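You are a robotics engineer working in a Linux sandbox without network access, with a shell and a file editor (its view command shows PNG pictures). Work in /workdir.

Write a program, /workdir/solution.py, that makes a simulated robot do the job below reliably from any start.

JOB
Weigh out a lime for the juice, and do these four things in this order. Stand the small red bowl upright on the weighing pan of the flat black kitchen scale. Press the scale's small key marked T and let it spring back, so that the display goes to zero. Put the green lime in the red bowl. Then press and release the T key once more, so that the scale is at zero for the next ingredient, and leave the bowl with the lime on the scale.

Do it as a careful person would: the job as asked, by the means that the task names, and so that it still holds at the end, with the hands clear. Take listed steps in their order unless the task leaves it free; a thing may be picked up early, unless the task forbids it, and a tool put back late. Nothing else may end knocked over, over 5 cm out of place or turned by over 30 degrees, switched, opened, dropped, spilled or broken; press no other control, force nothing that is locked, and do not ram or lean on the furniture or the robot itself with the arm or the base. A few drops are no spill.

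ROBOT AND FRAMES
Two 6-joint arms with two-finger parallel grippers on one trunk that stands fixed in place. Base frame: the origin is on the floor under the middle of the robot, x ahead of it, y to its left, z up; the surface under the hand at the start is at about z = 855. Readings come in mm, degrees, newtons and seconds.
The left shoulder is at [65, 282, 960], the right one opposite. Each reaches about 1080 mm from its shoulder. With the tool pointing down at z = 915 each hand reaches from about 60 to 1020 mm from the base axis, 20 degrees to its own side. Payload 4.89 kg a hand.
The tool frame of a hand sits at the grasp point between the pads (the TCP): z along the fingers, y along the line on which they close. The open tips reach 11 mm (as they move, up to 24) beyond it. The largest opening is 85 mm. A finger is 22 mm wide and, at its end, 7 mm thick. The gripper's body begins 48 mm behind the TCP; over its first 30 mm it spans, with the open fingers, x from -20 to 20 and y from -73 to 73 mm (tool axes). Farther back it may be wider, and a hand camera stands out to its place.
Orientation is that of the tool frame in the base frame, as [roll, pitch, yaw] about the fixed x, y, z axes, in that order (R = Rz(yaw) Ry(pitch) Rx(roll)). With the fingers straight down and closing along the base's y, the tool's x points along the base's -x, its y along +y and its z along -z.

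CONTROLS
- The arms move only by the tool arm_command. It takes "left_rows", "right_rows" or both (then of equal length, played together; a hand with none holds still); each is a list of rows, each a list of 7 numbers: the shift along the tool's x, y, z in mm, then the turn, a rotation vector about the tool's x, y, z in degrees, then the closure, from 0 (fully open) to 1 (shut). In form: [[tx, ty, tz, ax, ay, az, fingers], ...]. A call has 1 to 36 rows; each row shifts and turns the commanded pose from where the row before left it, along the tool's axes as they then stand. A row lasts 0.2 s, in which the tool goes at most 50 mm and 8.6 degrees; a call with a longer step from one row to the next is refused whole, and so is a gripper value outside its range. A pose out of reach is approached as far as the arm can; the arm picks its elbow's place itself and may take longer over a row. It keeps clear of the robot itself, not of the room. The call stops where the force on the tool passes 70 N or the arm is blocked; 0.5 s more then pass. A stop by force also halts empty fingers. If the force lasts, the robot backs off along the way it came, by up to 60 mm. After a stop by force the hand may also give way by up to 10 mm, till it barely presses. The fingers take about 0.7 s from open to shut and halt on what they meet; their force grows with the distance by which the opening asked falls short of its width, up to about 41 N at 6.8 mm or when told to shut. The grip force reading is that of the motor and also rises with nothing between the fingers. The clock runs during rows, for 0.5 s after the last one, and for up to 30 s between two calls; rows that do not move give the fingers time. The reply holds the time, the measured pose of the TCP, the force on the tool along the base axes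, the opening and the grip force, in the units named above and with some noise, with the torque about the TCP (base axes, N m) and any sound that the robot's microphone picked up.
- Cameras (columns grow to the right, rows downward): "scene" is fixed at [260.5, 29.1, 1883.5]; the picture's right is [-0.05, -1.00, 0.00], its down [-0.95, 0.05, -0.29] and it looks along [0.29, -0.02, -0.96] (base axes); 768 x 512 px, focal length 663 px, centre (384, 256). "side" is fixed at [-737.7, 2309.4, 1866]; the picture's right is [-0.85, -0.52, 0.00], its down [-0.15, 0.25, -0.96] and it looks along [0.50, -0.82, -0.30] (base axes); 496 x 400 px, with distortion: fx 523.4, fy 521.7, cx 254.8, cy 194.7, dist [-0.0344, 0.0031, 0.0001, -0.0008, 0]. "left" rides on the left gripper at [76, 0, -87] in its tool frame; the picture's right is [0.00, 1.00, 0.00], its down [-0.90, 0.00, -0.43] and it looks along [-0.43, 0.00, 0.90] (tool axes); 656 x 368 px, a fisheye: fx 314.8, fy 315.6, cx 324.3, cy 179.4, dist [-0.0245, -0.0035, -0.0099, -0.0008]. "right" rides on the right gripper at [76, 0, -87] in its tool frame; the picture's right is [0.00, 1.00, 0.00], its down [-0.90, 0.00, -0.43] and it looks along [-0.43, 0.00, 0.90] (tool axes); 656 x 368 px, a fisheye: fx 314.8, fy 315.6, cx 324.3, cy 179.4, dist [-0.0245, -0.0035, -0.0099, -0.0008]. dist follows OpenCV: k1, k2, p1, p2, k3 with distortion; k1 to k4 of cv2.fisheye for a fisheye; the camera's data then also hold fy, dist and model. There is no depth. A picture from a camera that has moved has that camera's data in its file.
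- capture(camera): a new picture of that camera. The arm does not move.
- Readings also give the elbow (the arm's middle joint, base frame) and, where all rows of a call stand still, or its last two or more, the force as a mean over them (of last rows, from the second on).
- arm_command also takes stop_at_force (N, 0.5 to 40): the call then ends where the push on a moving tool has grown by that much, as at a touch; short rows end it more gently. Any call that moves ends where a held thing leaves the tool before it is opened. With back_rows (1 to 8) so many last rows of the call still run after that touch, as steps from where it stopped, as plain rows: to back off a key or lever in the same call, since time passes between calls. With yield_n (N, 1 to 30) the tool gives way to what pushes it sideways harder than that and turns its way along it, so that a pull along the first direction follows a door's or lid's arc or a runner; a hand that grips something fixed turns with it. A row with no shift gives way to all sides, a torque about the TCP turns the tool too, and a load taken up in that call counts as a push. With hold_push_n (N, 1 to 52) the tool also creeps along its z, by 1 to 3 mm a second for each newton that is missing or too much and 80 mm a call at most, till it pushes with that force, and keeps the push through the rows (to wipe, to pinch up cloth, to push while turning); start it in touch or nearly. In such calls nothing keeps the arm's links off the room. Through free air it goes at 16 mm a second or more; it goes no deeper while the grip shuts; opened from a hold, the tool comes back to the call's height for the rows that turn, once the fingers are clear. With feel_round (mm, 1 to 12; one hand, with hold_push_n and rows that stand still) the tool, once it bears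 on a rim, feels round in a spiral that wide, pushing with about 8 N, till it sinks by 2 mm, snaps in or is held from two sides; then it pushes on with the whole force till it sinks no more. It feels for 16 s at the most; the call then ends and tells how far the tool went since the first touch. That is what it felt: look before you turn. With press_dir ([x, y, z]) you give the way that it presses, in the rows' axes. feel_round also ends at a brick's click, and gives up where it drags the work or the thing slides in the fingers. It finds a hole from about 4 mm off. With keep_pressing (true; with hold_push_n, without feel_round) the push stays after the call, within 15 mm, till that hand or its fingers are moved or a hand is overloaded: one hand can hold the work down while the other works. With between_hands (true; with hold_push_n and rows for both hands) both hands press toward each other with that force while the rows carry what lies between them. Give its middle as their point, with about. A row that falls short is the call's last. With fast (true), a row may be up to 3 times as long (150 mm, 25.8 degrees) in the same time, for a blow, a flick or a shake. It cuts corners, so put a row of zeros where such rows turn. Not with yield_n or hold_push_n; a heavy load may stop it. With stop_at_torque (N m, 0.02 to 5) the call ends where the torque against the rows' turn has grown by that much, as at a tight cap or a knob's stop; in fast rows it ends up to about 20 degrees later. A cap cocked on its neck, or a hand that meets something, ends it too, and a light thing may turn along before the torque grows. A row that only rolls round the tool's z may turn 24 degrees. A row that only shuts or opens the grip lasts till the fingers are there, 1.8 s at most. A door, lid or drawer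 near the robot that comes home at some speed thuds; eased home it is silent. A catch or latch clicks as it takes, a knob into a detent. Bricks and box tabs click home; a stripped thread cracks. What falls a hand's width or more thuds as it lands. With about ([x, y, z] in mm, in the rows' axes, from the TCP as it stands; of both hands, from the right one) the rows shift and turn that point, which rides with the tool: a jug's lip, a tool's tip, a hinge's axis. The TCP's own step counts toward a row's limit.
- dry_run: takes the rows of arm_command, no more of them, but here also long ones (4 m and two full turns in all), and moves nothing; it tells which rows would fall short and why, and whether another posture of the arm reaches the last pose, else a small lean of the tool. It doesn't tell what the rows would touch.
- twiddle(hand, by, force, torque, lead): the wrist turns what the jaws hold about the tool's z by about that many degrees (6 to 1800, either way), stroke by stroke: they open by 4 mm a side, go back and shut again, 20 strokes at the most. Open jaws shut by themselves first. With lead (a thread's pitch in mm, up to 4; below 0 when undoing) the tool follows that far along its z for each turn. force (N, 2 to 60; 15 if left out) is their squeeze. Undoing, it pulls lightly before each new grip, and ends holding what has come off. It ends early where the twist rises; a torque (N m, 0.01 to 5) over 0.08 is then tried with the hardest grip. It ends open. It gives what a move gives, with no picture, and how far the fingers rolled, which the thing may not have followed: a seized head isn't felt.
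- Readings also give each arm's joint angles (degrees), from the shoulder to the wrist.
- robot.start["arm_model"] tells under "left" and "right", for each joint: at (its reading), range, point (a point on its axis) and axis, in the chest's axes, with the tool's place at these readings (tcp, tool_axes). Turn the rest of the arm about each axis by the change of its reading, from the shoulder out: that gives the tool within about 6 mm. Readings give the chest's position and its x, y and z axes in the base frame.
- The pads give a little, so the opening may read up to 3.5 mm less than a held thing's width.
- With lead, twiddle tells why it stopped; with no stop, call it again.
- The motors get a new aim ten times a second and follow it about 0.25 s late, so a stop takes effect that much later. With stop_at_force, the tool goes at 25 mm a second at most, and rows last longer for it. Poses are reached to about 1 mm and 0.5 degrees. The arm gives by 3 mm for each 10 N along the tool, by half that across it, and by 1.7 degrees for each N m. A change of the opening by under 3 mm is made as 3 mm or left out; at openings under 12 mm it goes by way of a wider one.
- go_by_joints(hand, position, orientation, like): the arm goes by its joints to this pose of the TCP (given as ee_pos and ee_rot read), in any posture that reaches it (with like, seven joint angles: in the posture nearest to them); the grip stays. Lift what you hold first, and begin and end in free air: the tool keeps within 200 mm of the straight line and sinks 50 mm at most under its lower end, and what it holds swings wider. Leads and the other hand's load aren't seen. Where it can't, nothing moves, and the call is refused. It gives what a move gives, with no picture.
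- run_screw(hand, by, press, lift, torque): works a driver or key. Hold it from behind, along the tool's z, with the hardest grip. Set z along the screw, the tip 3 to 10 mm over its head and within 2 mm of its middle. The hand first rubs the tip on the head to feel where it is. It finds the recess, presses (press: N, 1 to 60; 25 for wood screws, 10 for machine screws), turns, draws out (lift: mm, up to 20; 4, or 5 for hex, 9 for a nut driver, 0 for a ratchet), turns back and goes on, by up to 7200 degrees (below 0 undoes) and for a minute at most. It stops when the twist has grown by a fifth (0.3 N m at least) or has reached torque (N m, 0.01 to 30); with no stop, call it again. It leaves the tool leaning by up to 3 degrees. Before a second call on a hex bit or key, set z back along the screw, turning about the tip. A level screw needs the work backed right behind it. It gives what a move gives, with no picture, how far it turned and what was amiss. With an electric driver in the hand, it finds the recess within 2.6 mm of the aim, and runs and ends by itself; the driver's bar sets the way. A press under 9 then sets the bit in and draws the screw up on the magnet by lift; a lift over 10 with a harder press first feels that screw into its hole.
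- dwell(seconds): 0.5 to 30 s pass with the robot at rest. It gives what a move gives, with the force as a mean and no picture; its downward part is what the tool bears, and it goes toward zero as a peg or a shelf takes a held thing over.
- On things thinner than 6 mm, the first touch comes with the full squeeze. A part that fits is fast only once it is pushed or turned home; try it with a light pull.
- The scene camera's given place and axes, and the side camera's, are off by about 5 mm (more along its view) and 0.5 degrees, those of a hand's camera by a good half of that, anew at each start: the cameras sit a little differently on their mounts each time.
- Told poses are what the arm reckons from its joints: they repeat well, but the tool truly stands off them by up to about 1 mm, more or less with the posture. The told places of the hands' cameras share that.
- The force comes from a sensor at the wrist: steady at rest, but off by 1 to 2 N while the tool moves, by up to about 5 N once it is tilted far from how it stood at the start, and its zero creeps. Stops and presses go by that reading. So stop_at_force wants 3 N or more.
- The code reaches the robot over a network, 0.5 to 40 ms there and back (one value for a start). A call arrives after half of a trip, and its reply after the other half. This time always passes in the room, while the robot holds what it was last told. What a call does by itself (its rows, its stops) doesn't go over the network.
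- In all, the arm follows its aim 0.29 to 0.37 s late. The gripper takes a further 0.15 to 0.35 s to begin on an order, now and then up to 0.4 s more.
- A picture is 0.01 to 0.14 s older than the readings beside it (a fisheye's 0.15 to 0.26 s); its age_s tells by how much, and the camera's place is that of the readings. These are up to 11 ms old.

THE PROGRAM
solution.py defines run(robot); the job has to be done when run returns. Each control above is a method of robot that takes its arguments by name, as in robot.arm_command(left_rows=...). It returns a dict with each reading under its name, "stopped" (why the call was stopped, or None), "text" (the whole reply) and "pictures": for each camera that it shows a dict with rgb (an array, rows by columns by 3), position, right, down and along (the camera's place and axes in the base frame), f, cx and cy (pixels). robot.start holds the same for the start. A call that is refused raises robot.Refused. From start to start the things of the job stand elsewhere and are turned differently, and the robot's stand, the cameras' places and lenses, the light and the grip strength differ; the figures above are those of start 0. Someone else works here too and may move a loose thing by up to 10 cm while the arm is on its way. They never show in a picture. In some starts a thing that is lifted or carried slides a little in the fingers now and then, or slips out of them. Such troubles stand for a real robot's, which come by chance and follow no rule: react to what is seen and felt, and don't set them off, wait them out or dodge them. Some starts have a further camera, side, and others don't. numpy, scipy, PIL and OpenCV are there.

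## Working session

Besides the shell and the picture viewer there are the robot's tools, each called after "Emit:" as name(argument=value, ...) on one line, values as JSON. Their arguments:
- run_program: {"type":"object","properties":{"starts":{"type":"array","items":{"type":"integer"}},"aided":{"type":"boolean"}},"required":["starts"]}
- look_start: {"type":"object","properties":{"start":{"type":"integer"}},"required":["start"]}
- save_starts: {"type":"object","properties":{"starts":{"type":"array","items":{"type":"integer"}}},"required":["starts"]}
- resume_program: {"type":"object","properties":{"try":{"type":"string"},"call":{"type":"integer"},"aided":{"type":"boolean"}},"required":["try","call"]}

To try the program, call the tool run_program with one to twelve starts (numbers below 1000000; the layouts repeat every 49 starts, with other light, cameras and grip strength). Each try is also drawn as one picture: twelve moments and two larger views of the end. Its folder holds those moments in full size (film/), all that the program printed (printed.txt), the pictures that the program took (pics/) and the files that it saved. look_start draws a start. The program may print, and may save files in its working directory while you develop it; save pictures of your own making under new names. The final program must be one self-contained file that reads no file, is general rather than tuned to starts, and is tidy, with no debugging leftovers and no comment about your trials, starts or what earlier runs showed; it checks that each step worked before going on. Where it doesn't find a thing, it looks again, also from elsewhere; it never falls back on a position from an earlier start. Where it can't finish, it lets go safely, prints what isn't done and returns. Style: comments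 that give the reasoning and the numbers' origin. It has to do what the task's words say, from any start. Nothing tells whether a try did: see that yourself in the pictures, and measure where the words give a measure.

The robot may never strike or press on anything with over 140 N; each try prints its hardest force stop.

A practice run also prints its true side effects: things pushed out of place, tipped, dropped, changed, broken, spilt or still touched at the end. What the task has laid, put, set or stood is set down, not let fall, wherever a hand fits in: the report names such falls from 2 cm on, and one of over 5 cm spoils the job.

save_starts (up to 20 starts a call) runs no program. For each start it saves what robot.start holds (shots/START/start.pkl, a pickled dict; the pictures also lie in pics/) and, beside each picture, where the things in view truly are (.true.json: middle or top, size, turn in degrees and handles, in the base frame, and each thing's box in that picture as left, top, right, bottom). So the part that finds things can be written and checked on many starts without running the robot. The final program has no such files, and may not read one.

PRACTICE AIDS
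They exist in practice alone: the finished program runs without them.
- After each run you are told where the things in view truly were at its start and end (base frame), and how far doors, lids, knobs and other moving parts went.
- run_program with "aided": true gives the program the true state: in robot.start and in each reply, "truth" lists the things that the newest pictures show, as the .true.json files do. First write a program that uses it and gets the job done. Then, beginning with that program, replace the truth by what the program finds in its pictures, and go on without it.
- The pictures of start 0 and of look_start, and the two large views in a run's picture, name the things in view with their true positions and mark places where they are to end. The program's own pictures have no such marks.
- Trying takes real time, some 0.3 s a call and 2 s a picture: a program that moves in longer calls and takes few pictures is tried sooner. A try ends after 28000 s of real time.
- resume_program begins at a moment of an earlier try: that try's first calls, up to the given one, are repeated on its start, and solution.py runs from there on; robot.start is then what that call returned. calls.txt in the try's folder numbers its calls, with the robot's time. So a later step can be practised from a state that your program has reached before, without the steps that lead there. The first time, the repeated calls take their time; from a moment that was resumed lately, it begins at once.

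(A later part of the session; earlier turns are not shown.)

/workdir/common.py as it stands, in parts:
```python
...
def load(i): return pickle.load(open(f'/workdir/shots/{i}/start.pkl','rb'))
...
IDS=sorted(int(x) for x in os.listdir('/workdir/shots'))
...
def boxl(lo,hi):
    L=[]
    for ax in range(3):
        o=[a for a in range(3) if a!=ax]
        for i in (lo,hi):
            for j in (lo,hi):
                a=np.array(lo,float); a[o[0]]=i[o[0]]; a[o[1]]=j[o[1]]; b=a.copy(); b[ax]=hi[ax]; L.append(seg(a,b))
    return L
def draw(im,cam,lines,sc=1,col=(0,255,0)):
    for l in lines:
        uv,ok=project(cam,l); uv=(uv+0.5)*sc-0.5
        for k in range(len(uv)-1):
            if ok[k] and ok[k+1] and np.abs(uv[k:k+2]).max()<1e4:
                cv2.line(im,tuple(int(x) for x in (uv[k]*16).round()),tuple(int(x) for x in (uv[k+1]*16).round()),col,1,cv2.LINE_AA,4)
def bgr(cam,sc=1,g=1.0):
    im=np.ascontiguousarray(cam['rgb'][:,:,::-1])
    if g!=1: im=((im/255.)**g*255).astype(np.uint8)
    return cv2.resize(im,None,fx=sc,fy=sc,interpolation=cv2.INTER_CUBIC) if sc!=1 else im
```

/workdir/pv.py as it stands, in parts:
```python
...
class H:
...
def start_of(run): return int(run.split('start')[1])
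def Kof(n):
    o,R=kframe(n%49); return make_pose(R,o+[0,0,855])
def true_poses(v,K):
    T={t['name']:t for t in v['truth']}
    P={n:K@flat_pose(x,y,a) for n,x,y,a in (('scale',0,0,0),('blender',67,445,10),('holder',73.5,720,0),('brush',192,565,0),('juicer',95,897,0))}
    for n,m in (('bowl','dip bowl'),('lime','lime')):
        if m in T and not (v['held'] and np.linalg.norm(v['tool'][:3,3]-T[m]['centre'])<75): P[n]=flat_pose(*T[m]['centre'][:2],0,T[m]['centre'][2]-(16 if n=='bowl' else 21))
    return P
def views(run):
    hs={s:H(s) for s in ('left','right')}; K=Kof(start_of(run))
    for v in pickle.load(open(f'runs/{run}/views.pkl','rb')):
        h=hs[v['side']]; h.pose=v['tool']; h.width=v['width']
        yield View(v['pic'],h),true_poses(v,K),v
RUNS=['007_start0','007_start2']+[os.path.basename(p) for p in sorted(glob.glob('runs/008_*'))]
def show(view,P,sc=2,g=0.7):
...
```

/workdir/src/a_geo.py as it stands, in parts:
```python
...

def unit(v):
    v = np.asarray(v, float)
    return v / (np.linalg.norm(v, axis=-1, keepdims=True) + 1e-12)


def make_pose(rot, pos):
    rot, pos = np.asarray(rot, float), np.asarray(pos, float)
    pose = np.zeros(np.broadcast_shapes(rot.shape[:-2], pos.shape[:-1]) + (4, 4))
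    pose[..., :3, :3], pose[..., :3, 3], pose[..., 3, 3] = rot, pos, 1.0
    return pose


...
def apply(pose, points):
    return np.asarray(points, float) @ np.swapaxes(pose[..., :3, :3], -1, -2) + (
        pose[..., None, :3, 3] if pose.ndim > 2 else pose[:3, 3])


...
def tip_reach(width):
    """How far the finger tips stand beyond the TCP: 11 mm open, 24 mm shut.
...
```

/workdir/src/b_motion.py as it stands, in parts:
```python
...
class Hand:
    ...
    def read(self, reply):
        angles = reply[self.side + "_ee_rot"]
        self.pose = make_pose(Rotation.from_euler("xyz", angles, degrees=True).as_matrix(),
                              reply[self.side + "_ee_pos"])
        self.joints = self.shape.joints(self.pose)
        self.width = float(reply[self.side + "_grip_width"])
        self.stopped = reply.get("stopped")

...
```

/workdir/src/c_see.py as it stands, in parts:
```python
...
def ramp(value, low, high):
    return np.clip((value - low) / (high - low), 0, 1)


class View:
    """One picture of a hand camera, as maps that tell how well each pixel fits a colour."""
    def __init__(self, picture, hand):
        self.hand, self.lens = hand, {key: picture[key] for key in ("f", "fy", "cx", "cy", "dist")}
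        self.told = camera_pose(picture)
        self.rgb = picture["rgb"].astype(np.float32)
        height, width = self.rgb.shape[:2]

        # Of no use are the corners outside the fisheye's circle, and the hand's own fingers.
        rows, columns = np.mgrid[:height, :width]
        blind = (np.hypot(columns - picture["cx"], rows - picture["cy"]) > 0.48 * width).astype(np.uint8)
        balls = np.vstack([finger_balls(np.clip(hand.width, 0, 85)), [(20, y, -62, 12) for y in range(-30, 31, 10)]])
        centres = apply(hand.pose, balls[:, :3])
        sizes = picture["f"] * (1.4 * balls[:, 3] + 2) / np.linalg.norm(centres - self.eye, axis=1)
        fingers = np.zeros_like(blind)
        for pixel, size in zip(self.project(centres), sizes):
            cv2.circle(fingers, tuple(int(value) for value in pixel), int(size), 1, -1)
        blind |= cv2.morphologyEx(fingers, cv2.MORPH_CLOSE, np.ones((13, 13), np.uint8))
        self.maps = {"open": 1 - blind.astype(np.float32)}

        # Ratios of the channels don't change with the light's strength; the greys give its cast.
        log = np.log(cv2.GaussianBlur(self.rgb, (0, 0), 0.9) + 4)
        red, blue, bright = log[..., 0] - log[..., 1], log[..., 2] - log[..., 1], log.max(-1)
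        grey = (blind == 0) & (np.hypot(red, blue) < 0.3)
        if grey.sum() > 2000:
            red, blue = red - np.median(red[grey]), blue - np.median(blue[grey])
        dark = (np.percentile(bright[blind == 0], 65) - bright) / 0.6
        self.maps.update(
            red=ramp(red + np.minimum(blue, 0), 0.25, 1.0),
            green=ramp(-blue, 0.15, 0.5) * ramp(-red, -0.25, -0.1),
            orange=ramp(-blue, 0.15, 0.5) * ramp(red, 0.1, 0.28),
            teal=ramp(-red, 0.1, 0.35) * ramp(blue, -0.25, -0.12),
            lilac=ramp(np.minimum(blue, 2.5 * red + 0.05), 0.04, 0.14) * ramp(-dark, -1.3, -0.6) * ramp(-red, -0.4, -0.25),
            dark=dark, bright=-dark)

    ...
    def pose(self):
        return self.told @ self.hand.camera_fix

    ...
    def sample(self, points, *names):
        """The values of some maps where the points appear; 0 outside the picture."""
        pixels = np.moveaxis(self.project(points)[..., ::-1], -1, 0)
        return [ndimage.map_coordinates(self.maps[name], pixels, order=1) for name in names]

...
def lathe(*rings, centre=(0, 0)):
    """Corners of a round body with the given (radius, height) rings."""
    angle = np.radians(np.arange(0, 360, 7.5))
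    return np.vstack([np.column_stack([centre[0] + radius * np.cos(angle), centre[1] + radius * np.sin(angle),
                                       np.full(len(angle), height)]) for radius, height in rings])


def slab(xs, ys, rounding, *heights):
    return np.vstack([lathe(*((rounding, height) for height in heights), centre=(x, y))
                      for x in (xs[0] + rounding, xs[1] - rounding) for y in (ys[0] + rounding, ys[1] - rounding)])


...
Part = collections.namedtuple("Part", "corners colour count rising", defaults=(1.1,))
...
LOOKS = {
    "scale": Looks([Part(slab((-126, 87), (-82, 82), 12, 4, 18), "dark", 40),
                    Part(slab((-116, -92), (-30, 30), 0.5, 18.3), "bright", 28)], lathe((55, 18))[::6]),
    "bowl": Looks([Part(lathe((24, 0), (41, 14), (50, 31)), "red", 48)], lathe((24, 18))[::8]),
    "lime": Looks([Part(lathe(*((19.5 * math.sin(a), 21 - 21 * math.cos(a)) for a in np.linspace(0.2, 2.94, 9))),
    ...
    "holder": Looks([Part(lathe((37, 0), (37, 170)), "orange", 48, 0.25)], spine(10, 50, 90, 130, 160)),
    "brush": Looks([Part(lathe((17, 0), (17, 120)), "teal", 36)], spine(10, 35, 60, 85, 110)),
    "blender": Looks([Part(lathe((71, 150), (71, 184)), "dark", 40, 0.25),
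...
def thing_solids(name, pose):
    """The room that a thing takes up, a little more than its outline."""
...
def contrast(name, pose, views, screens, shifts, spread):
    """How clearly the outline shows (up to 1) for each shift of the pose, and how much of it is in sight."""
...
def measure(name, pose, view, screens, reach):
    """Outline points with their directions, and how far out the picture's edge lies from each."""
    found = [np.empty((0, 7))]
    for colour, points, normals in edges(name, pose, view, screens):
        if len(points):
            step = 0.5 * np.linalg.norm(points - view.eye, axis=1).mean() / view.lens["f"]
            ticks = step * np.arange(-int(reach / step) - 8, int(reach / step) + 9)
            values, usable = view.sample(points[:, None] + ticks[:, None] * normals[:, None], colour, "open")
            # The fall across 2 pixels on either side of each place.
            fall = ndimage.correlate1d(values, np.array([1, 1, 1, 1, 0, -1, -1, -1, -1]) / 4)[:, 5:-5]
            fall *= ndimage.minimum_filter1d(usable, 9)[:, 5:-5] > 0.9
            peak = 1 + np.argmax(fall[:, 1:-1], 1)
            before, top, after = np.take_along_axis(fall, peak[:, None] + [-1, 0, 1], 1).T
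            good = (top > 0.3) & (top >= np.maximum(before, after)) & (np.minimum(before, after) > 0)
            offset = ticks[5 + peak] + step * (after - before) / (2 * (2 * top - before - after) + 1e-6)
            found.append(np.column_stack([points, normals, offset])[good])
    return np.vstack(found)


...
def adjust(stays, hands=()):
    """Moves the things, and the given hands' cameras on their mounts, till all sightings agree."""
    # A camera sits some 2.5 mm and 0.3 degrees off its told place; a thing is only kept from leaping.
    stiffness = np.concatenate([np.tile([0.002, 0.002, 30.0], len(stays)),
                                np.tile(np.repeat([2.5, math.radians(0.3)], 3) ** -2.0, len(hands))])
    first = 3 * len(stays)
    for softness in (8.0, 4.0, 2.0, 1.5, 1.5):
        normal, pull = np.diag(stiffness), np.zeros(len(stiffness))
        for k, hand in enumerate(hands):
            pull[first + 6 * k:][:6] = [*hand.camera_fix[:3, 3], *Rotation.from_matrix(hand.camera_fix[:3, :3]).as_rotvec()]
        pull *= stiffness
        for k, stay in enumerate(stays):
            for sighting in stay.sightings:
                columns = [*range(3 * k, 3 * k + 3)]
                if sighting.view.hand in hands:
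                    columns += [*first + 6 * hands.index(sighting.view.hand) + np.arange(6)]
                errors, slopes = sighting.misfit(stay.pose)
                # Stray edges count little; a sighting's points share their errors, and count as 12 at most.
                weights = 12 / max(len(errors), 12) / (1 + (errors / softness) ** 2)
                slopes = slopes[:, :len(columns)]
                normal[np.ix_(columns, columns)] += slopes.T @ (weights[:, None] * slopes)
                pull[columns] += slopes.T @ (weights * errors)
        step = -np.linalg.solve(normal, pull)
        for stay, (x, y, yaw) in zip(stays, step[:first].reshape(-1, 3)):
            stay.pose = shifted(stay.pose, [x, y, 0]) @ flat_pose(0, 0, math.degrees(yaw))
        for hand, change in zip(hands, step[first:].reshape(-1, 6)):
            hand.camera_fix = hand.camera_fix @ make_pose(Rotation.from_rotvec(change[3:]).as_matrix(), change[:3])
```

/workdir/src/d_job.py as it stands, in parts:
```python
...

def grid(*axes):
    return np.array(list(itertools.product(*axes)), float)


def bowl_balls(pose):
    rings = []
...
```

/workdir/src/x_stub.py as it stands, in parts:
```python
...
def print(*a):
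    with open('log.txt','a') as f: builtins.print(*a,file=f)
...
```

View /workdir/v/a.png

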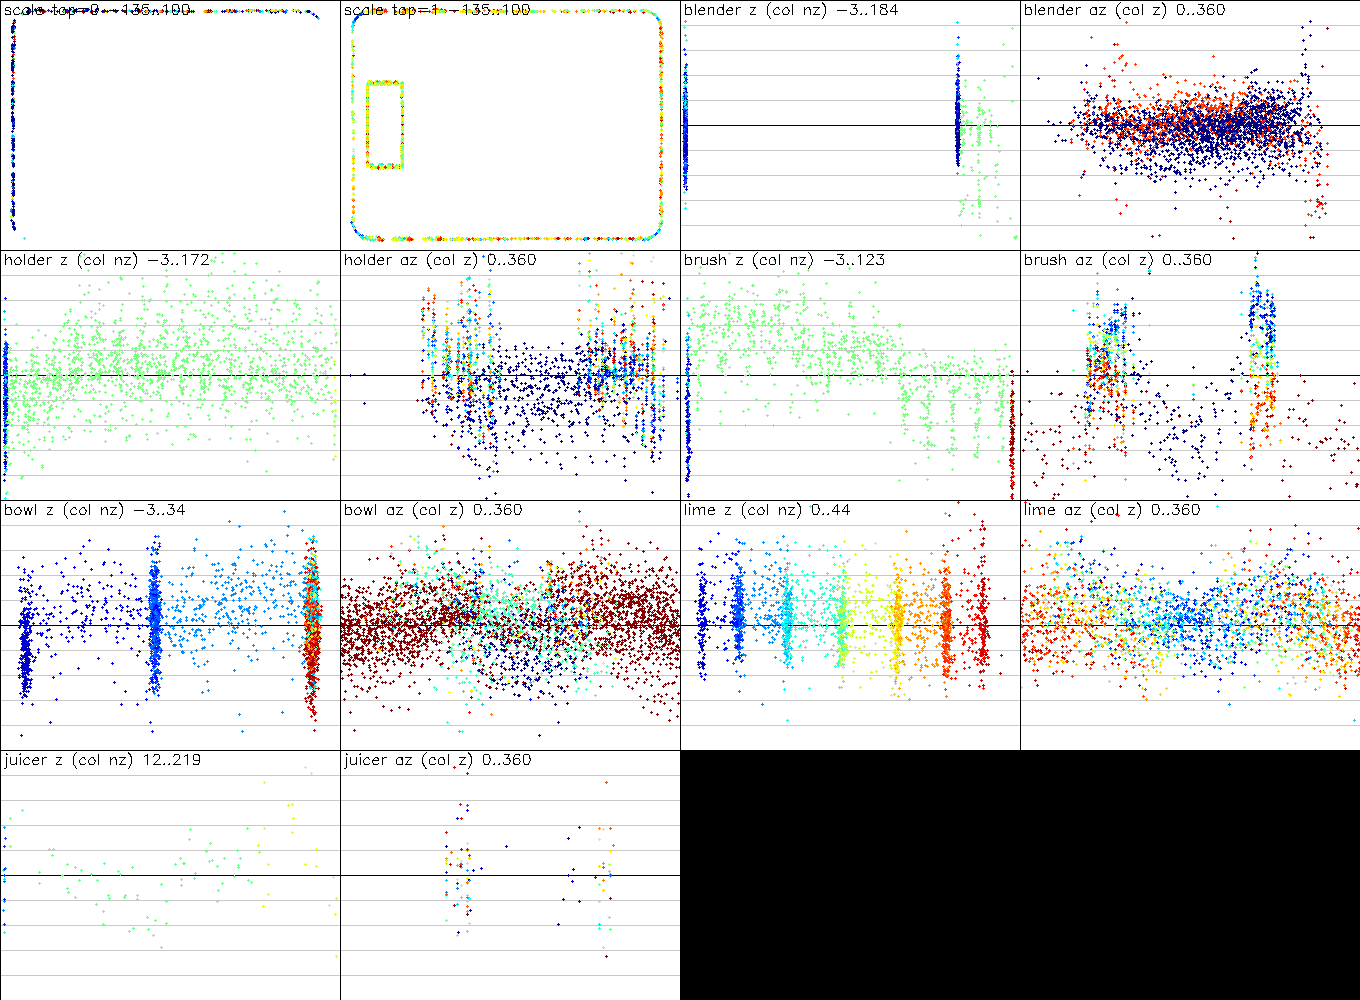

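```bash
cd /workdir && python3 - <<'EOF'
s=open('src/c_see.py').read()
old=s[s.index("            values, usable = view.sample(points[:, None] + ticks"):s.index("            found.append(np.column_stack([points, normals, offset])")]
new='''            usable, values, *rgb = view.sample(points[:, None] + ticks[:, None] * normals[:, None],
                                               "open", colour, "r", "g", "b")
            # The colour's fall across 2 pixels on either side tells which edge it is...
            fall = ndimage.correlate1d(values, np.array([1, 1, 1, 1, 0, -1, -1, -1, -1]) / 4)
            fall *= ndimage.minimum_filter1d(usable, 9, mode="constant") > 0.9
            near = np.abs(np.arange(len(ticks)) - np.argmax(fall, 1)[:, None]) <= 4
            # ...and the steepest change in the picture itself tells where it is, however blurred.
            change = np.linalg.norm(ndimage.gaussian_filter1d(rgb, 1.5, order=1), axis=0)
            peak = 1 + np.argmax((change * near * (fall > 0))[:, 1:-1], 1)
            before, top, after = np.take_along_axis(change, peak[:, None] + [-1, 0, 1], 1).T
            good = (fall.max(1) > 0.3) & (top >= np.maximum(before, after))
            offset = ticks[peak] + step * (after - before) / (2 * (2 * top - before - after) + 1e-6)
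'''
s=s.replace(old,new)
s=s.replace("""        self.rgb = picture["rgb"].astype(np.float32)
        height, width = self.rgb.shape[:2]
""","""        self.rgb = rgb = cv2.GaussianBlur(picture["rgb"].astype(np.float32), (0, 0), 0.7)
        height, width = rgb.shape[:2]
""")
s=s.replace("""self.maps = {"open": 1 - blind.astype(np.float32)}""","""self.maps = dict(zip("rgb", cv2.split(rgb)), open=1 - blind.astype(np.float32))""")
s=s.replace("cv2.GaussianBlur(self.rgb, (0, 0), 0.9) + 4","cv2.GaussianBlur(rgb, (0, 0), 0.7) + 4")
s=s.replace("slab((-126, 87), (-82, 82), 12, 4, 18)","slab((-126, 87), (-82, 82), 16, 9, 18)")
s=s.replace("""Part(lathe((17, 0), (17, 120)), "teal", 36)""","""Part(lathe((17, 0), (17, 60), (14, 118)), "teal", 36, 0.25)""")
s=s.replace("np.repeat([2.5, math.radians(0.3)], 3) ** -2.0","np.array([2, 2, 4, *np.radians([0.25] * 3)]) ** -2.0")
s=s.replace("# A camera sits some 2.5 mm and 0.3 degrees off its told place;","# A camera sits 2 mm (along its view 4) and 0.25 degrees off its told place;")
open('src/c_see.py','w').write(s)
EOF
python3 cal.py | tail -7; python3 calp.py
```

```text
scale 10 mean [ 0.46  0.36 13.1   0.39] sd [1.24 1.06 3.62 0.22] max [ 3.6  2.2 17.   0.6]
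blender 10 mean [-0.43 -0.09 10.9   0.  ] sd [0.86 0.96 2.21 0.  ] max [ 2.   1.4 14.   0. ]
holder 10 mean [-0.12 -0.32  6.5   0.  ] sd [0.74 1.   1.02 0.  ] max [1.1 1.7 9.  0. ]
brush 10 mean [-1.64 -0.07  4.6   0.  ] sd [2.3  1.07 1.56 0.  ] max [6.5 2.  8.  0. ]
bowl 31 mean [-0.86  0.37  3.42  0.  ] sd [0.73 1.34 1.56 0.  ] max [2.3 3.2 5.  0. ]
lime 19 mean [-0.78  0.43  4.79  0.  ] sd [0.89 1.15 3.09 0.  ] max [2.1 2.8 9.  0. ]
juicer 6 mean [2.94 6.27 1.33 0.  ] sd [2.67 2.51 0.47 0.  ] max [ 8.3 11.5  2.   0. ]
```

View /workdir/v/a.png

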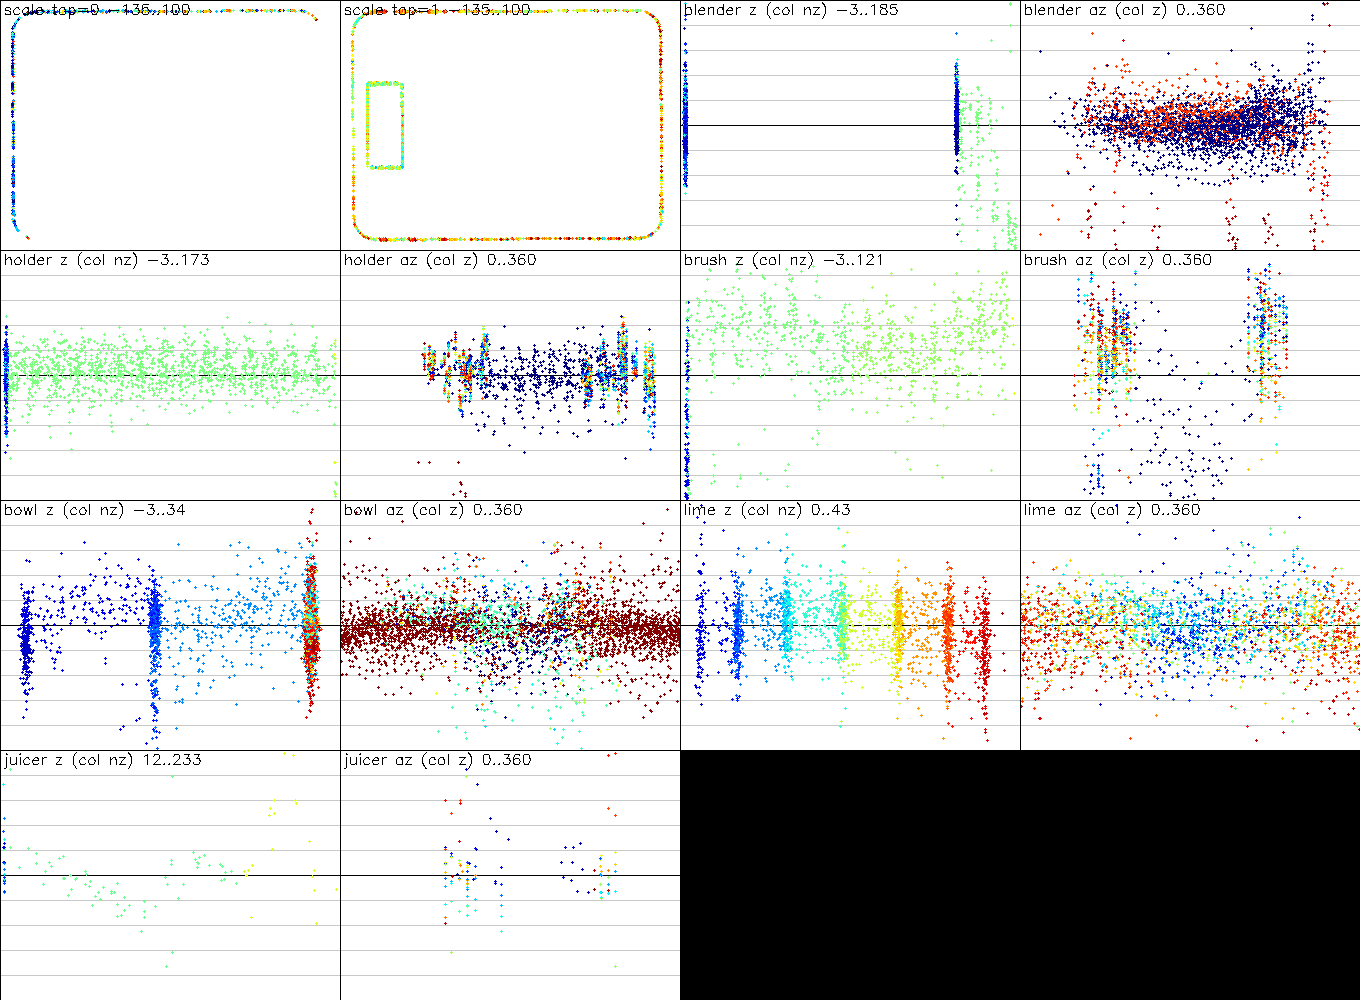

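```bash
cd /workdir && cat > t7.py <<'EOF'
from pv import *
from common import draw,boxl
ims=[]
for run,idx in (('008_start70',0),('008_start85',2),('008_start70',4),('008_start87',0)):
    view,P,raw=list(views(run))[idx]
    im=bgr(raw['pic'],3,0.6); w=raw['width']; t=tip_reach(w)
    for sgn in (-1,1):
        L=boxl([-11,sgn*w/2,t-37.5],[11,sgn*(w/2+7.5),t])
        draw(im,raw['pic'],[apply(raw['tool'],l) for l in L],3)
    ims.append(im[200*3:335*3,130*3:530*3]); print(w)
cv2.imwrite('v/a.png',np.vstack(ims[:3]))
EOF
python3 t7.py
```

```text
85.3
85.3
21.9
85.2
```

View /workdir/v/a.png

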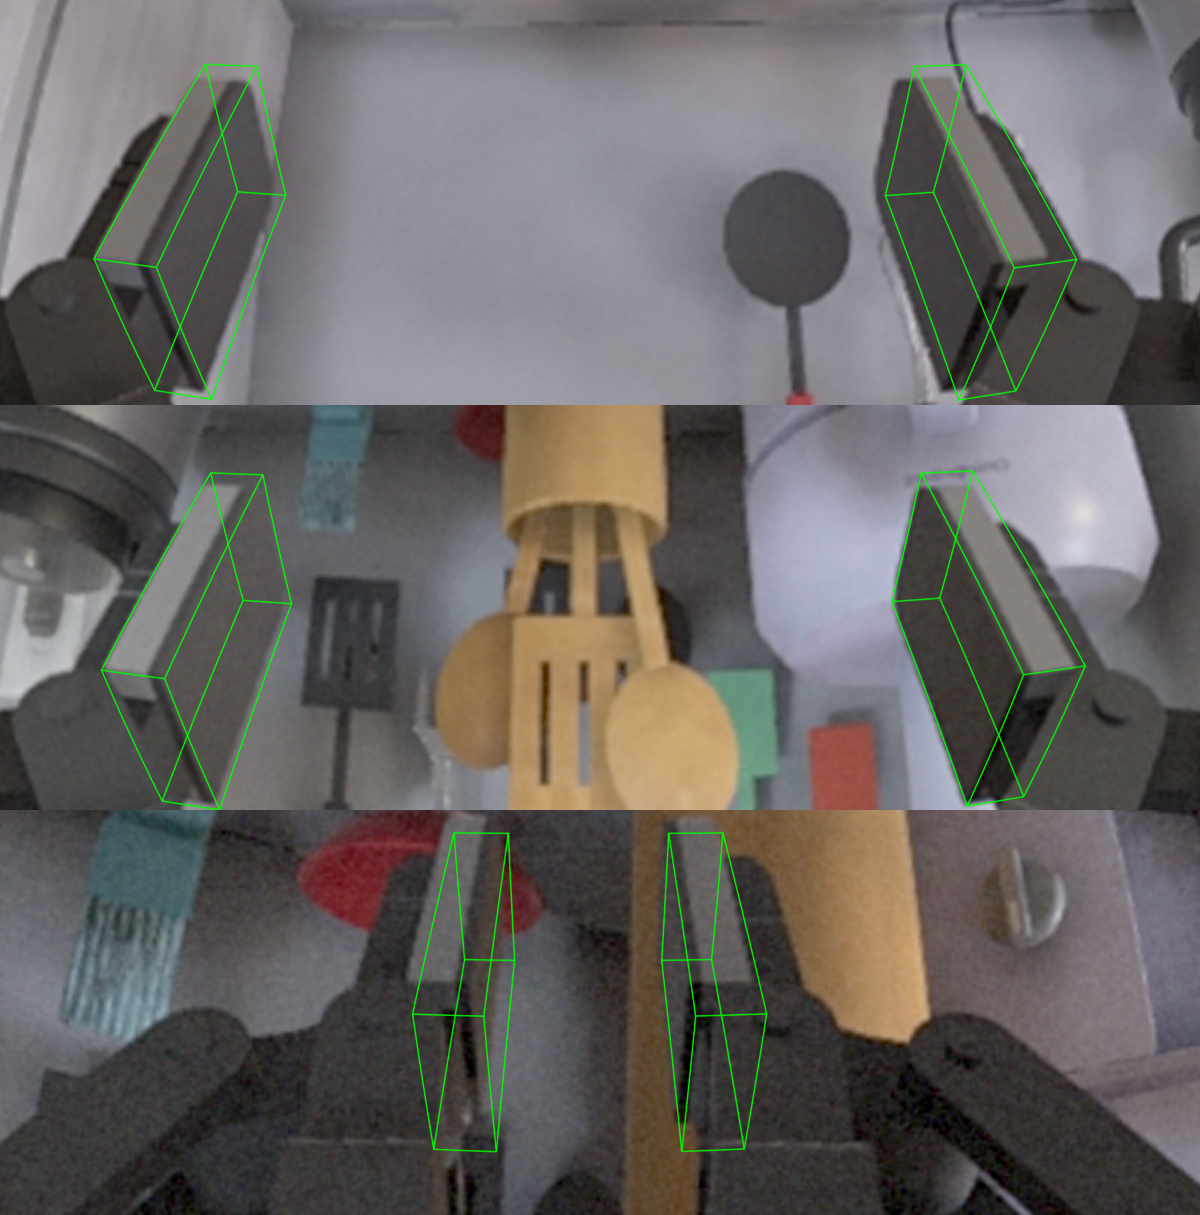

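```bash
cd /workdir && cat >> src/c_see.py <<'EOF'


def seat_camera(view):
    """How far the camera sits off its told place, from where the edges of the open finger pads show."""
    half, tip = view.hand.width / 2, tip_reach(view.hand.width)
    # A pad is 22 x 7.5 x 37.5 mm; its light back plate begins 1.3 mm behind its face.
    corners = np.array([(11, 1.3, 0), (11, 1.3, -37.5), (11, 7.5, -37.5), (11, 7.5, 0), (11, 0, 0),
                        (-11, 0, 0), (-11, 0, -37.5)]) + [0, half, tip]
    line = np.linspace(corners[:-1], corners[1:], 14)[2:-2].reshape(-1, 3)
    points = apply(view.hand.pose, np.vstack([line, line * [1, -1, 1]]))
    light = np.log(view.rgb.sum(-1) + 30)
    view.maps["steep"] = np.sqrt(ndimage.gaussian_gradient_magnitude(light, 0.8))
    best = np.zeros(3)
    for step in (1.0, 0.25):
        shifts = best + step * grid(range(-7, 8), range(-7, 8), np.arange(-14, 15, 2))
        fit = view.sample(points - (shifts @ view.pose[:3, :3].T)[:, None], "steep")[0].mean(1)
        best = shifts[np.argmax(fit - 0.002 * ((shifts / [2, 2, 4]) ** 2).sum(1))]
    return best
EOF
python3 - <<'EOF'
s=open('/workdir/src/d_job.py').read()
g='''def grid(*axes):
    return np.array(list(itertools.product(*axes)), float)


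'''
s=s.replace(g,''); open('/workdir/src/d_job.py','w').write(s)
s=open('/workdir/src/a_geo.py').read()
s=s.replace("def unit(v):",g+"def unit(v):"); open('/workdir/src/a_geo.py','w').write(s)
EOF
cat > t7.py <<'EOF'
from pv import *
for run in RUNS:
    print(run)
    for side in('left','right'):
        print('  ',side,[seat_camera(v).tolist() for v,P,raw in views(run) if raw['width']>80 and raw['side']==side])
EOF
time python3 t7.py; python3 cal.py | head -10
```

```text
007_start0
   left [[1.5, -1.0, 1.0], [1.5, -0.75, 1.5], [1.75, -1.25, 1.5]]
   right [[0.25, -1.75, -3.5]]
007_start2
   left [[2.0, 2.5, 0.0], [1.5, 2.0, 0.0], [1.75, 2.25, 0.0]]
   right [[0.5, 1.0, 7.5]]
008_start62
   left [[0.5, 3.5, 2.5], [0.75, 3.25, 2.5], [0.75, 3.75, 2.5]]
   right [[-1.0, 1.25, 3.0], [-0.75, 1.5, 3.5]]
008_start70
   left [[1.5, 3.5, 0.5], [1.0, 3.5, 0.5], [1.5, 3.75, 0.0]]
   right [[1.75, 0.0, -1.5]]
008_start73
   left [[-0.75, -2.0, 5.0], [-0.75, -0.75, 2.5], [-1.0, -1.25, 2.5]]
   right [[0.75, 0.0, 3.5]]
008_start76
   left [[2.5, 2.0, 5.5], [2.5, 2.0, 6.0]]
   right [[2.75, 0.5, -1.0], [2.5, 0.25, -1.5], [2.75, 0.5, -1.5]]
008_start85
   left [[0.5, 0.0, 0.5], [0.25, 0.25, -0.5]]
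   right [[0.5, 3.5, -2.0], [0.5, 3.5, -2.5], [0.25, 3.5, -2.5]]
008_start87
   left [[-3.5, 0.5, 3.0]]
   right [[0.0, 1.5, -0.5], [0.0, 1.5, -1.0], [0.0, 1.0, -1.0], [0.0, 1.5, -1.0]]
008_start88
   left [[-0.25, 3.25, -2.0], [0.0, 3.25, -2.0]]
   right [[-0.5, -1.25, 6.0], [-1.25, -0.75, 6.0]]
008_start96
   left [[-2.25, -1.0, 2.5], [-2.75, -0.75, 3.0], [-2.5, -0.75, 3.0]]
   right [[-1.5, 0.5, 3.5], [-1.75, 0.25, 3.5]]
007_start0 [('right', [0.3, -1.0, -1.8], [-0.17, -0.09, 0.18]), ('left', [-0.2, -0.7, 0.6], [0.23, -0.01, -0.07])]
007_start2 [('right', [0.0, 0.7, 8.9], [0.1, -0.05, -0.07]), ('left', [1.0, 2.6, -1.0], [0.13, -0.1, -0.14])]
008_start62 [('left', [-0.1, 3.6, 3.4], [-0.11, 0.09, -0.15]), ('right', [-1.3, 2.2, 3.7], [0.24, -0.14, 0.03])]
008_start70 [('right', [1.3, 0.5, -0.5], [-0.02, 0.08, 0.29]), ('left', [0.8, 3.2, -0.0], [-0.03, -0.09, -0.35])]
008_start73 [('right', [1.1, 0.0, 3.1], [0.05, 0.03, 0.34]), ('left', [0.2, -2.0, 3.1], [-0.08, -0.07, 0.39])]
008_start76 [('left', [3.0, 2.5, 6.3], [0.43, 0.21, 0.29]), ('right', [2.4, 1.4, -1.1], [0.28, 0.35, 0.19])]
008_start85 [('left', [1.0, 0.6, 0.2], [0.08, -0.24, 0.15]), ('right', [0.5, 3.9, -1.4], [0.26, 0.15, 0.04])]
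008_start87 [('right', [-0.3, 1.0, -1.3], [-0.16, 0.35, -0.11]), ('left', [-2.6, 0.4, 2.6], [-0.01, 0.0, -0.19])]
008_start88 [('left', [2.1, 2.7, -3.5], [-0.29, -0.34, -0.08]), ('right', [-0.3, 0.6, 4.8], [-0.01, -0.07, -0.07])]
008_start96 [('left', [-0.1, -0.4, 3.6], [0.09, -0.1, 0.09]), ('right', [-0.3, 0.3, 3.7], [-0.18, -0.15, -0.2])]
real	0m12.133s
user	0m11.628s
sys	0m0.500s
```

```bash
cd /workdir && cat > t7.py <<'EOF'
from pv import *
ims=[]
for run in RUNS[:8]:
    view,P,raw=list(views(run))[2]
    a=bgr(raw['pic'],1,0.7)[80:330,280:600]
    m=np.dstack([view.maps[k] for k in('lilac','teal','orange')])*view.maps['open'][...,None]
    ims.append(np.hstack([a,(m*255).astype(np.uint8)[80:330,280:600]]))
cv2.imwrite('v/a.png',np.vstack([np.hstack(ims[k:k+2]) for k in range(0,8,2)]))
EOF
python3 t7.py
```

```text
(no output)
```

View /workdir/v/a.png

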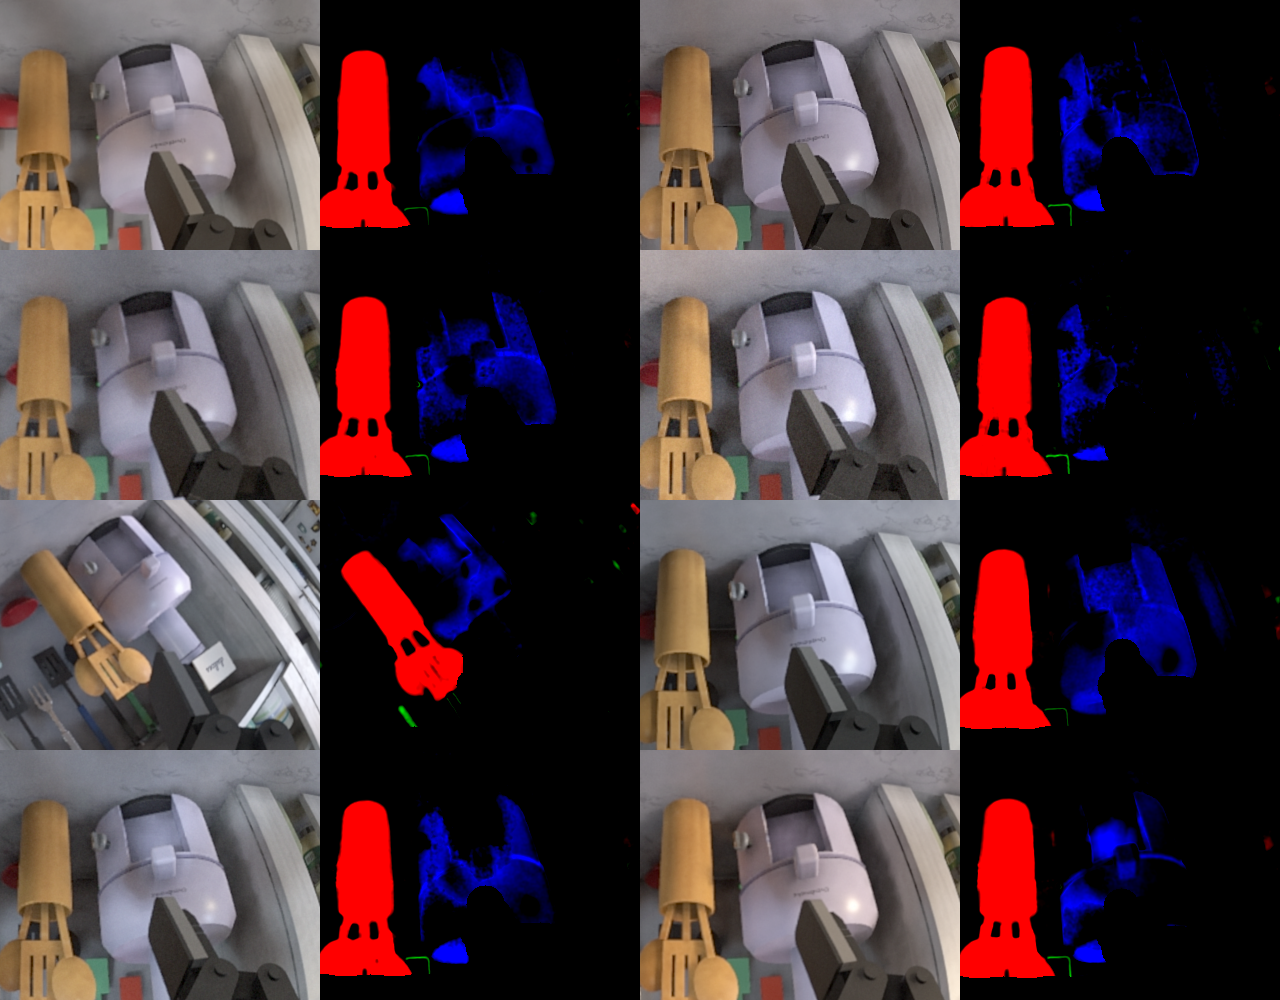

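```bash
cd /workdir && cat > t7.py <<'EOF'
from pv import *
ims=[]
for run in RUNS:
    VV=list(views(run))[:4]; K=Kof(start_of(run)); P=VV[0][1]
    for view,_,raw in VV:
        log=np.log(cv2.GaussianBlur(view.rgb,(0,0),1.5)+4); red,blue=log[...,0]-log[...,1],log[...,2]-log[...,1]
        grey=(view.maps['open']>0)&(np.hypot(red,blue)<0.3); red=red-np.median(red[grey]); blue=blue-np.median(blue[grey])
        view.maps['lilac']=ramp(red+blue,0.0,0.12)*ramp(-np.hypot(red,blue),-0.35,-0.25)*ramp(view.maps['bright'],-1.5,-0.5)
    view,_,raw=VV[2]
    if len(ims)<8: ims.append(np.hstack([bgr(raw['pic'],1,0.7)[80:330,280:600],(np.dstack([view.maps['lilac']*view.maps['open']]*3)*255).astype(np.uint8)[80:330,280:600]]))
    scr=[s for o in('holder','blender') for s in thing_solids(o,P[o])]
    sh=grid(range(-120,121,6),range(-120,121,6),(0,))
    c,seen=contrast('juicer',P['juicer'],[v for v,_,_ in VV],scr,sh@K[:3,:3].T,8.0)
    k=np.argmax(c); far=np.linalg.norm(sh-sh[k],axis=1)>40
    print(run,sh[k],c[k].round(2),seen[k].round(2),'second',c[far].max().round(2))
cv2.imwrite('v/a.png',np.vstack([np.hstack(ims[k:k+2]) for k in range(0,8,2)]))
EOF
python3 t7.py
```

```text
007_start0 [6. 6. 0.] 0.56 1.88 second 0.31
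007_start2 [0. 6. 0.] 0.56 1.86 second 0.31
008_start62 [0. 6. 0.] 0.55 1.73 second 0.22
008_start70 [0. 6. 0.] 0.52 1.66 second 0.21
008_start73 [ 0. 12.  0.] 0.45 1.38 second 0.22
008_start76 [6. 6. 0.] 0.48 1.71 second 0.26
008_start85 [6. 6. 0.] 0.56 1.71 second 0.27
008_start87 [ 6. 12.  0.] 0.44 1.77 second 0.21
008_start88 [-6.  6.  0.] 0.56 1.55 second 0.33
008_start96 [ 6. 12.  0.] 0.56 1.68 second 0.26
```

View /workdir/v/a.png

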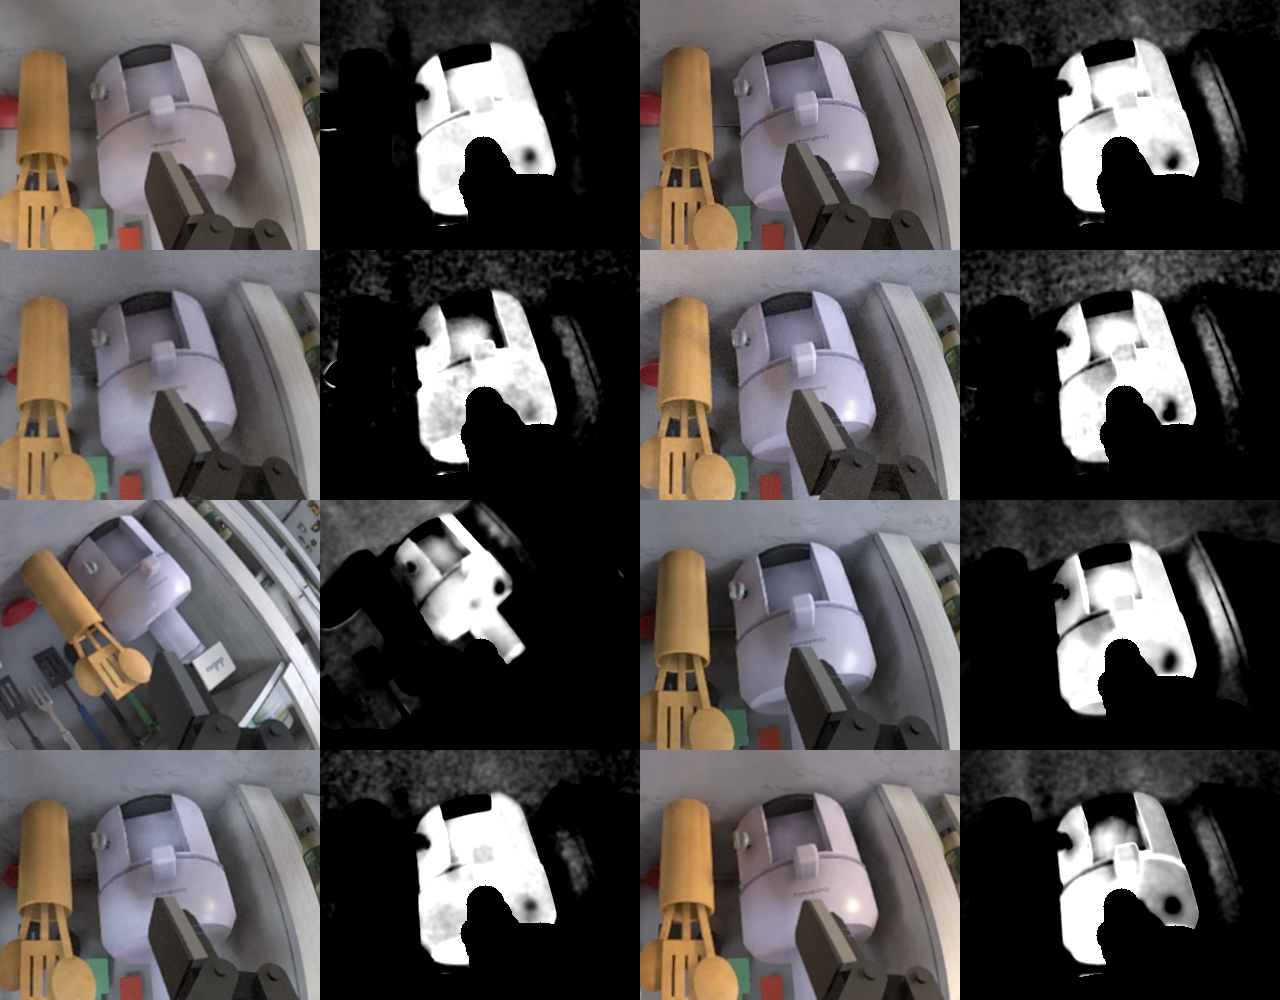

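```bash
cd /workdir && python3 - <<'EOF'
s=open('src/c_see.py').read()
a=s.index("            lilac=ramp("); b=s.index("            dark=dark")
s=s[:a]+"            lilac=ramp(red + blue, 0.0, 0.12) * ramp(-np.hypot(red, blue), -0.35, -0.25) * ramp(-dark, -1.5, -0.5),\n"+s[b:]
s=s.replace("""Part(lathe((17, 0), (17, 60), (14, 118)), "teal", 36, 0.25)""","""Part(np.vstack([slab((-14, 14), (-19, 19), 8, 3, 50), slab((-8, 8), (-16, 16), 4, 115)]),
                         "teal", 36, 0.25)""")
s=s.replace("lathe((24, 0), (41, 14), (50, 31))","lathe((23, 0), (33.5, 6.5), (41, 14), (46.5, 23), (50, 30.7))")
open('src/c_see.py','w').write(s)
EOF
cat >> pv.py <<'EOF'
def start_views(i):
    st=load(i); out=[]
    for s in('left','right'):
        h=H(s); h.pose=make_pose(Rotation.from_euler('xyz',st[s+'_ee_rot'],degrees=True).as_matrix(),st[s+'_ee_pos']); h.width=st[s+'_grip_width']
        out.append(View(st['pictures'][s],h))
    return out
EOF
sed -i "s/('juicer',95,897,0)/('juicer',98,904,0)/" pv.py
cat > t7.py <<'EOF'
from pv import *
ims=[]
for i in (0,13,24,39,5,31):
    st=load(i); ims.append(cv2.resize(np.hstack([bgr(st['pictures'][s],1,0.7) for s in('left','right')]),None,fx=.55,fy=.55,interpolation=cv2.INTER_AREA))
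cv2.imwrite('v/a.png',np.vstack([np.hstack(ims[k:k+2]) for k in range(0,6,2)]))
for i in IDS:
    K=Kof(i); st=load(i); print(i,[apply(np.linalg.inv(K),st[s+'_ee_pos']).round().astype(int).tolist() for s in('left','right')],end='; ' if i%3!=2 else '\n')
EOF
python3 t7.py
```

```text
0 [[-68, 584, 310], [-134, 56, 303]]; 1 [[-175, 482, 302], [-104, -25, 231]]; 2 [[-265, 514, 319], [-228, 20, 302]]
3 [[-130, 494, 287], [-106, 136, 279]]; 4 [[-95, 635, 255], [-190, 102, 306]]; 5 [[-148, 560, 306], [-83, 12, 267]]
6 [[-86, 489, 271], [-179, 68, 321]]; 7 [[-142, 616, 228], [-170, 87, 263]]; 8 [[-126, 521, 237], [-187, 50, 273]]
9 [[-175, 531, 278], [-194, 85, 271]]; 10 [[-117, 624, 253], [-77, -22, 235]]; 11 [[-337, 900, 226], [-226, 75, 248]]
12 [[-67, 631, 287], [-128, 85, 267]]; 13 [[-288, 931, 245], [-176, 127, 240]]; 14 [[-59, 643, 236], [-184, 57, 307]]
15 [[-318, 905, 250], [-189, 46, 307]]; 16 [[-91, 539, 240], [-163, 112, 272]]; 17 [[-299, 926, 236], [-85, -25, 271]]
18 [[-361, 880, 248], [-132, -6, 224]]; 19 [[-171, 564, 290], [-132, 78, 223]]; 20 [[-139, 572, 255], [-184, 56, 304]]
21 [[-79, 610, 224], [-214, 58, 316]]; 22 [[-116, 456, 274], [-119, 96, 291]]; 23 [[-284, 924, 276], [-94, -18, 285]]
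24 [[-148, 384, 300], [-377, 64, 324]]; 25 [[-184, 554, 309], [-111, 45, 256]]; 26 [[-204, 545, 325], [-165, 106, 323]]
27 [[-189, 466, 309], [-171, 40, 226]]; 28 [[-310, 898, 256], [-170, 92, 242]]; 29 [[-282, 917, 223], [-143, 108, 282]]
30 [[-317, 906, 230], [-185, 53, 298]]; 31 [[-119, 466, 307], [-141, 42, 257]]; 32 [[-312, 873, 302], [-168, 48, 252]]
33 [[-156, 600, 250], [-169, 96, 281]]; 34 [[-247, 906, 287], [-121, 90, 241]]; 35 [[-175, 481, 307], [-173, 84, 312]]
36 [[-317, 873, 317], [-155, 93, 259]]; 37 [[-156, 538, 286], [-208, 79, 252]]; 38 [[-307, 933, 224], [-154, 93, 300]]
39 [[-342, 593, 310], [-148, 172, 310]]; 40 [[-315, 871, 277], [-173, 34, 295]]; 41 [[-295, 906, 229], [-170, 91, 276]]
42 [[-192, 954, 268], [-124, 80, 240]]; 43 [[-128, 538, 288], [-162, 52, 274]]; 44 [[-321, 909, 232], [-109, 65, 274]]
45 [[-119, 548, 262], [-155, 139, 228]]; 46 [[-305, 899, 232], [-196, 30, 310]]; 47 [[-343, 898, 223], [-221, 90, 302]]
48 [[-63, 613, 219], [-241, 43, 302]]; 49 [[-59, 535, 242], [-130, 66, 327]]; 50 [[-158, 564, 287], [-166, 105, 297]]
73 [[-151, 396, 249], [-376, 64, 233]]; 88 [[-331, 581, 321], [-147, 179, 281]]; 
```

View /workdir/v/a.png

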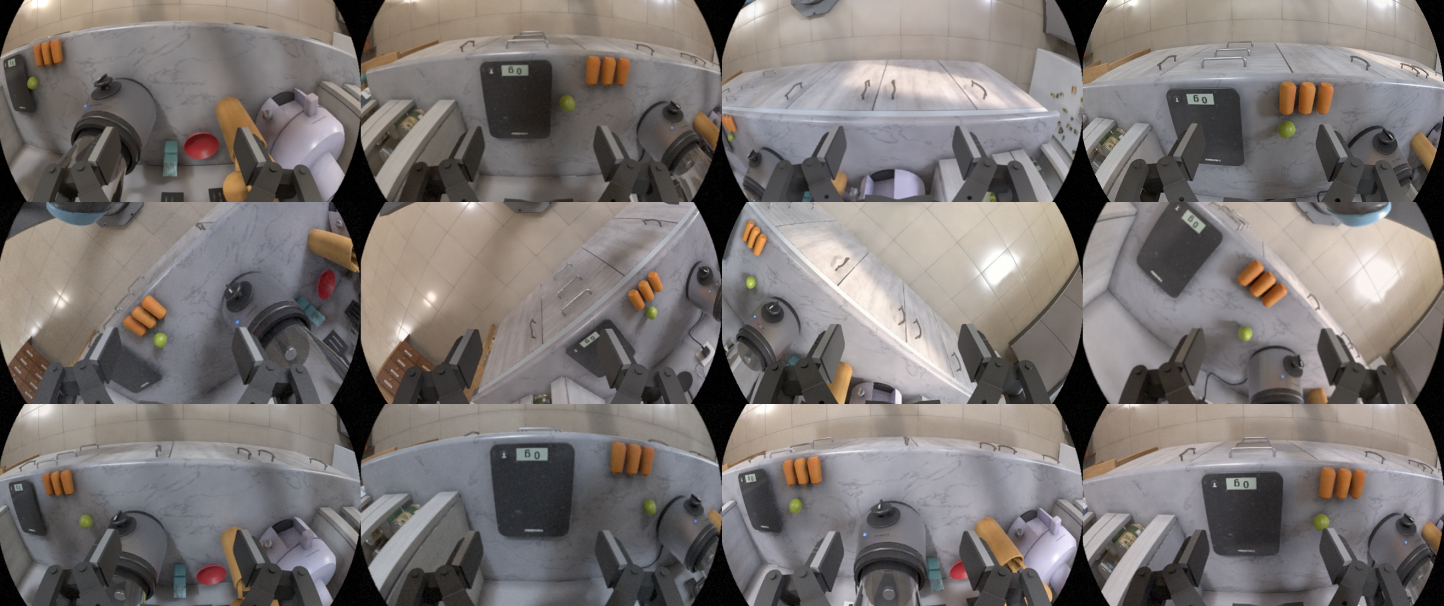

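```bash
cd /workdir && cat > t7.py <<'EOF'
from pv import *
rows=[]
xs=np.arange(-230,-90,0.5); ys=np.arange(-200,1000,10.)
def prof(view,K):
    pts=apply(K,np.stack([*np.meshgrid(xs,ys),np.zeros((len(ys),len(xs)))],-1).reshape(-1,3)).reshape(len(ys),len(xs),3)
    o,r,g,b=view.sample(pts,'open','r','g','b'); ok=(o.min(1)>0.9)&(np.linalg.norm(pts[:,160]-view.eye,axis=1)<650)
    if ok.sum()<5: return np.zeros((len(xs),3))
    return np.median(np.stack([b,g,r],-1)[ok],0)
A=[]
for i in IDS[:40]:
    K=Kof(i)
    for v in start_views(i):
        v.hand.camera_fix=make_pose(np.eye(3),seat_camera(v))
        A.append((apply(np.linalg.inv(K),v.eye)[0],prof(v,K)))
B=[]
for run in RUNS:
    K=Kof(start_of(run))
    for v,_,_ in list(views(run))[:4]:
        v.hand.camera_fix=make_pose(np.eye(3),seat_camera(v)) if v.hand.width>80 else v.hand.camera_fix
        B.append((apply(np.linalg.inv(K),v.eye)[0],prof(v,K)))
out=[]
for L in (A,B):
    L.sort(key=lambda a:a[0]); im=np.repeat(np.array([p for _,p in L]),800//len(L),0); im=cv2.resize(im.astype(np.uint8),(560,800),interpolation=cv2.INTER_NEAREST)
    for k in range(0,len(L),4): cv2.putText(im,f'{L[k][0]:.0f}',(500,int(k*800/len(L))+12),0,0.45,(0,255,255),1)
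    for x in (-170,-160,-150,-140): cv2.line(im,((x+230)*4,0),((x+230)*4,15),(0,0,255),1); cv2.line(im,((x+230)*4,785),((x+230)*4,800),(0,0,255),1)
    out.append(im)
cv2.imwrite('v/a.png',np.hstack(out))
EOF
python3 t7.py
```

```text
(no output)
```

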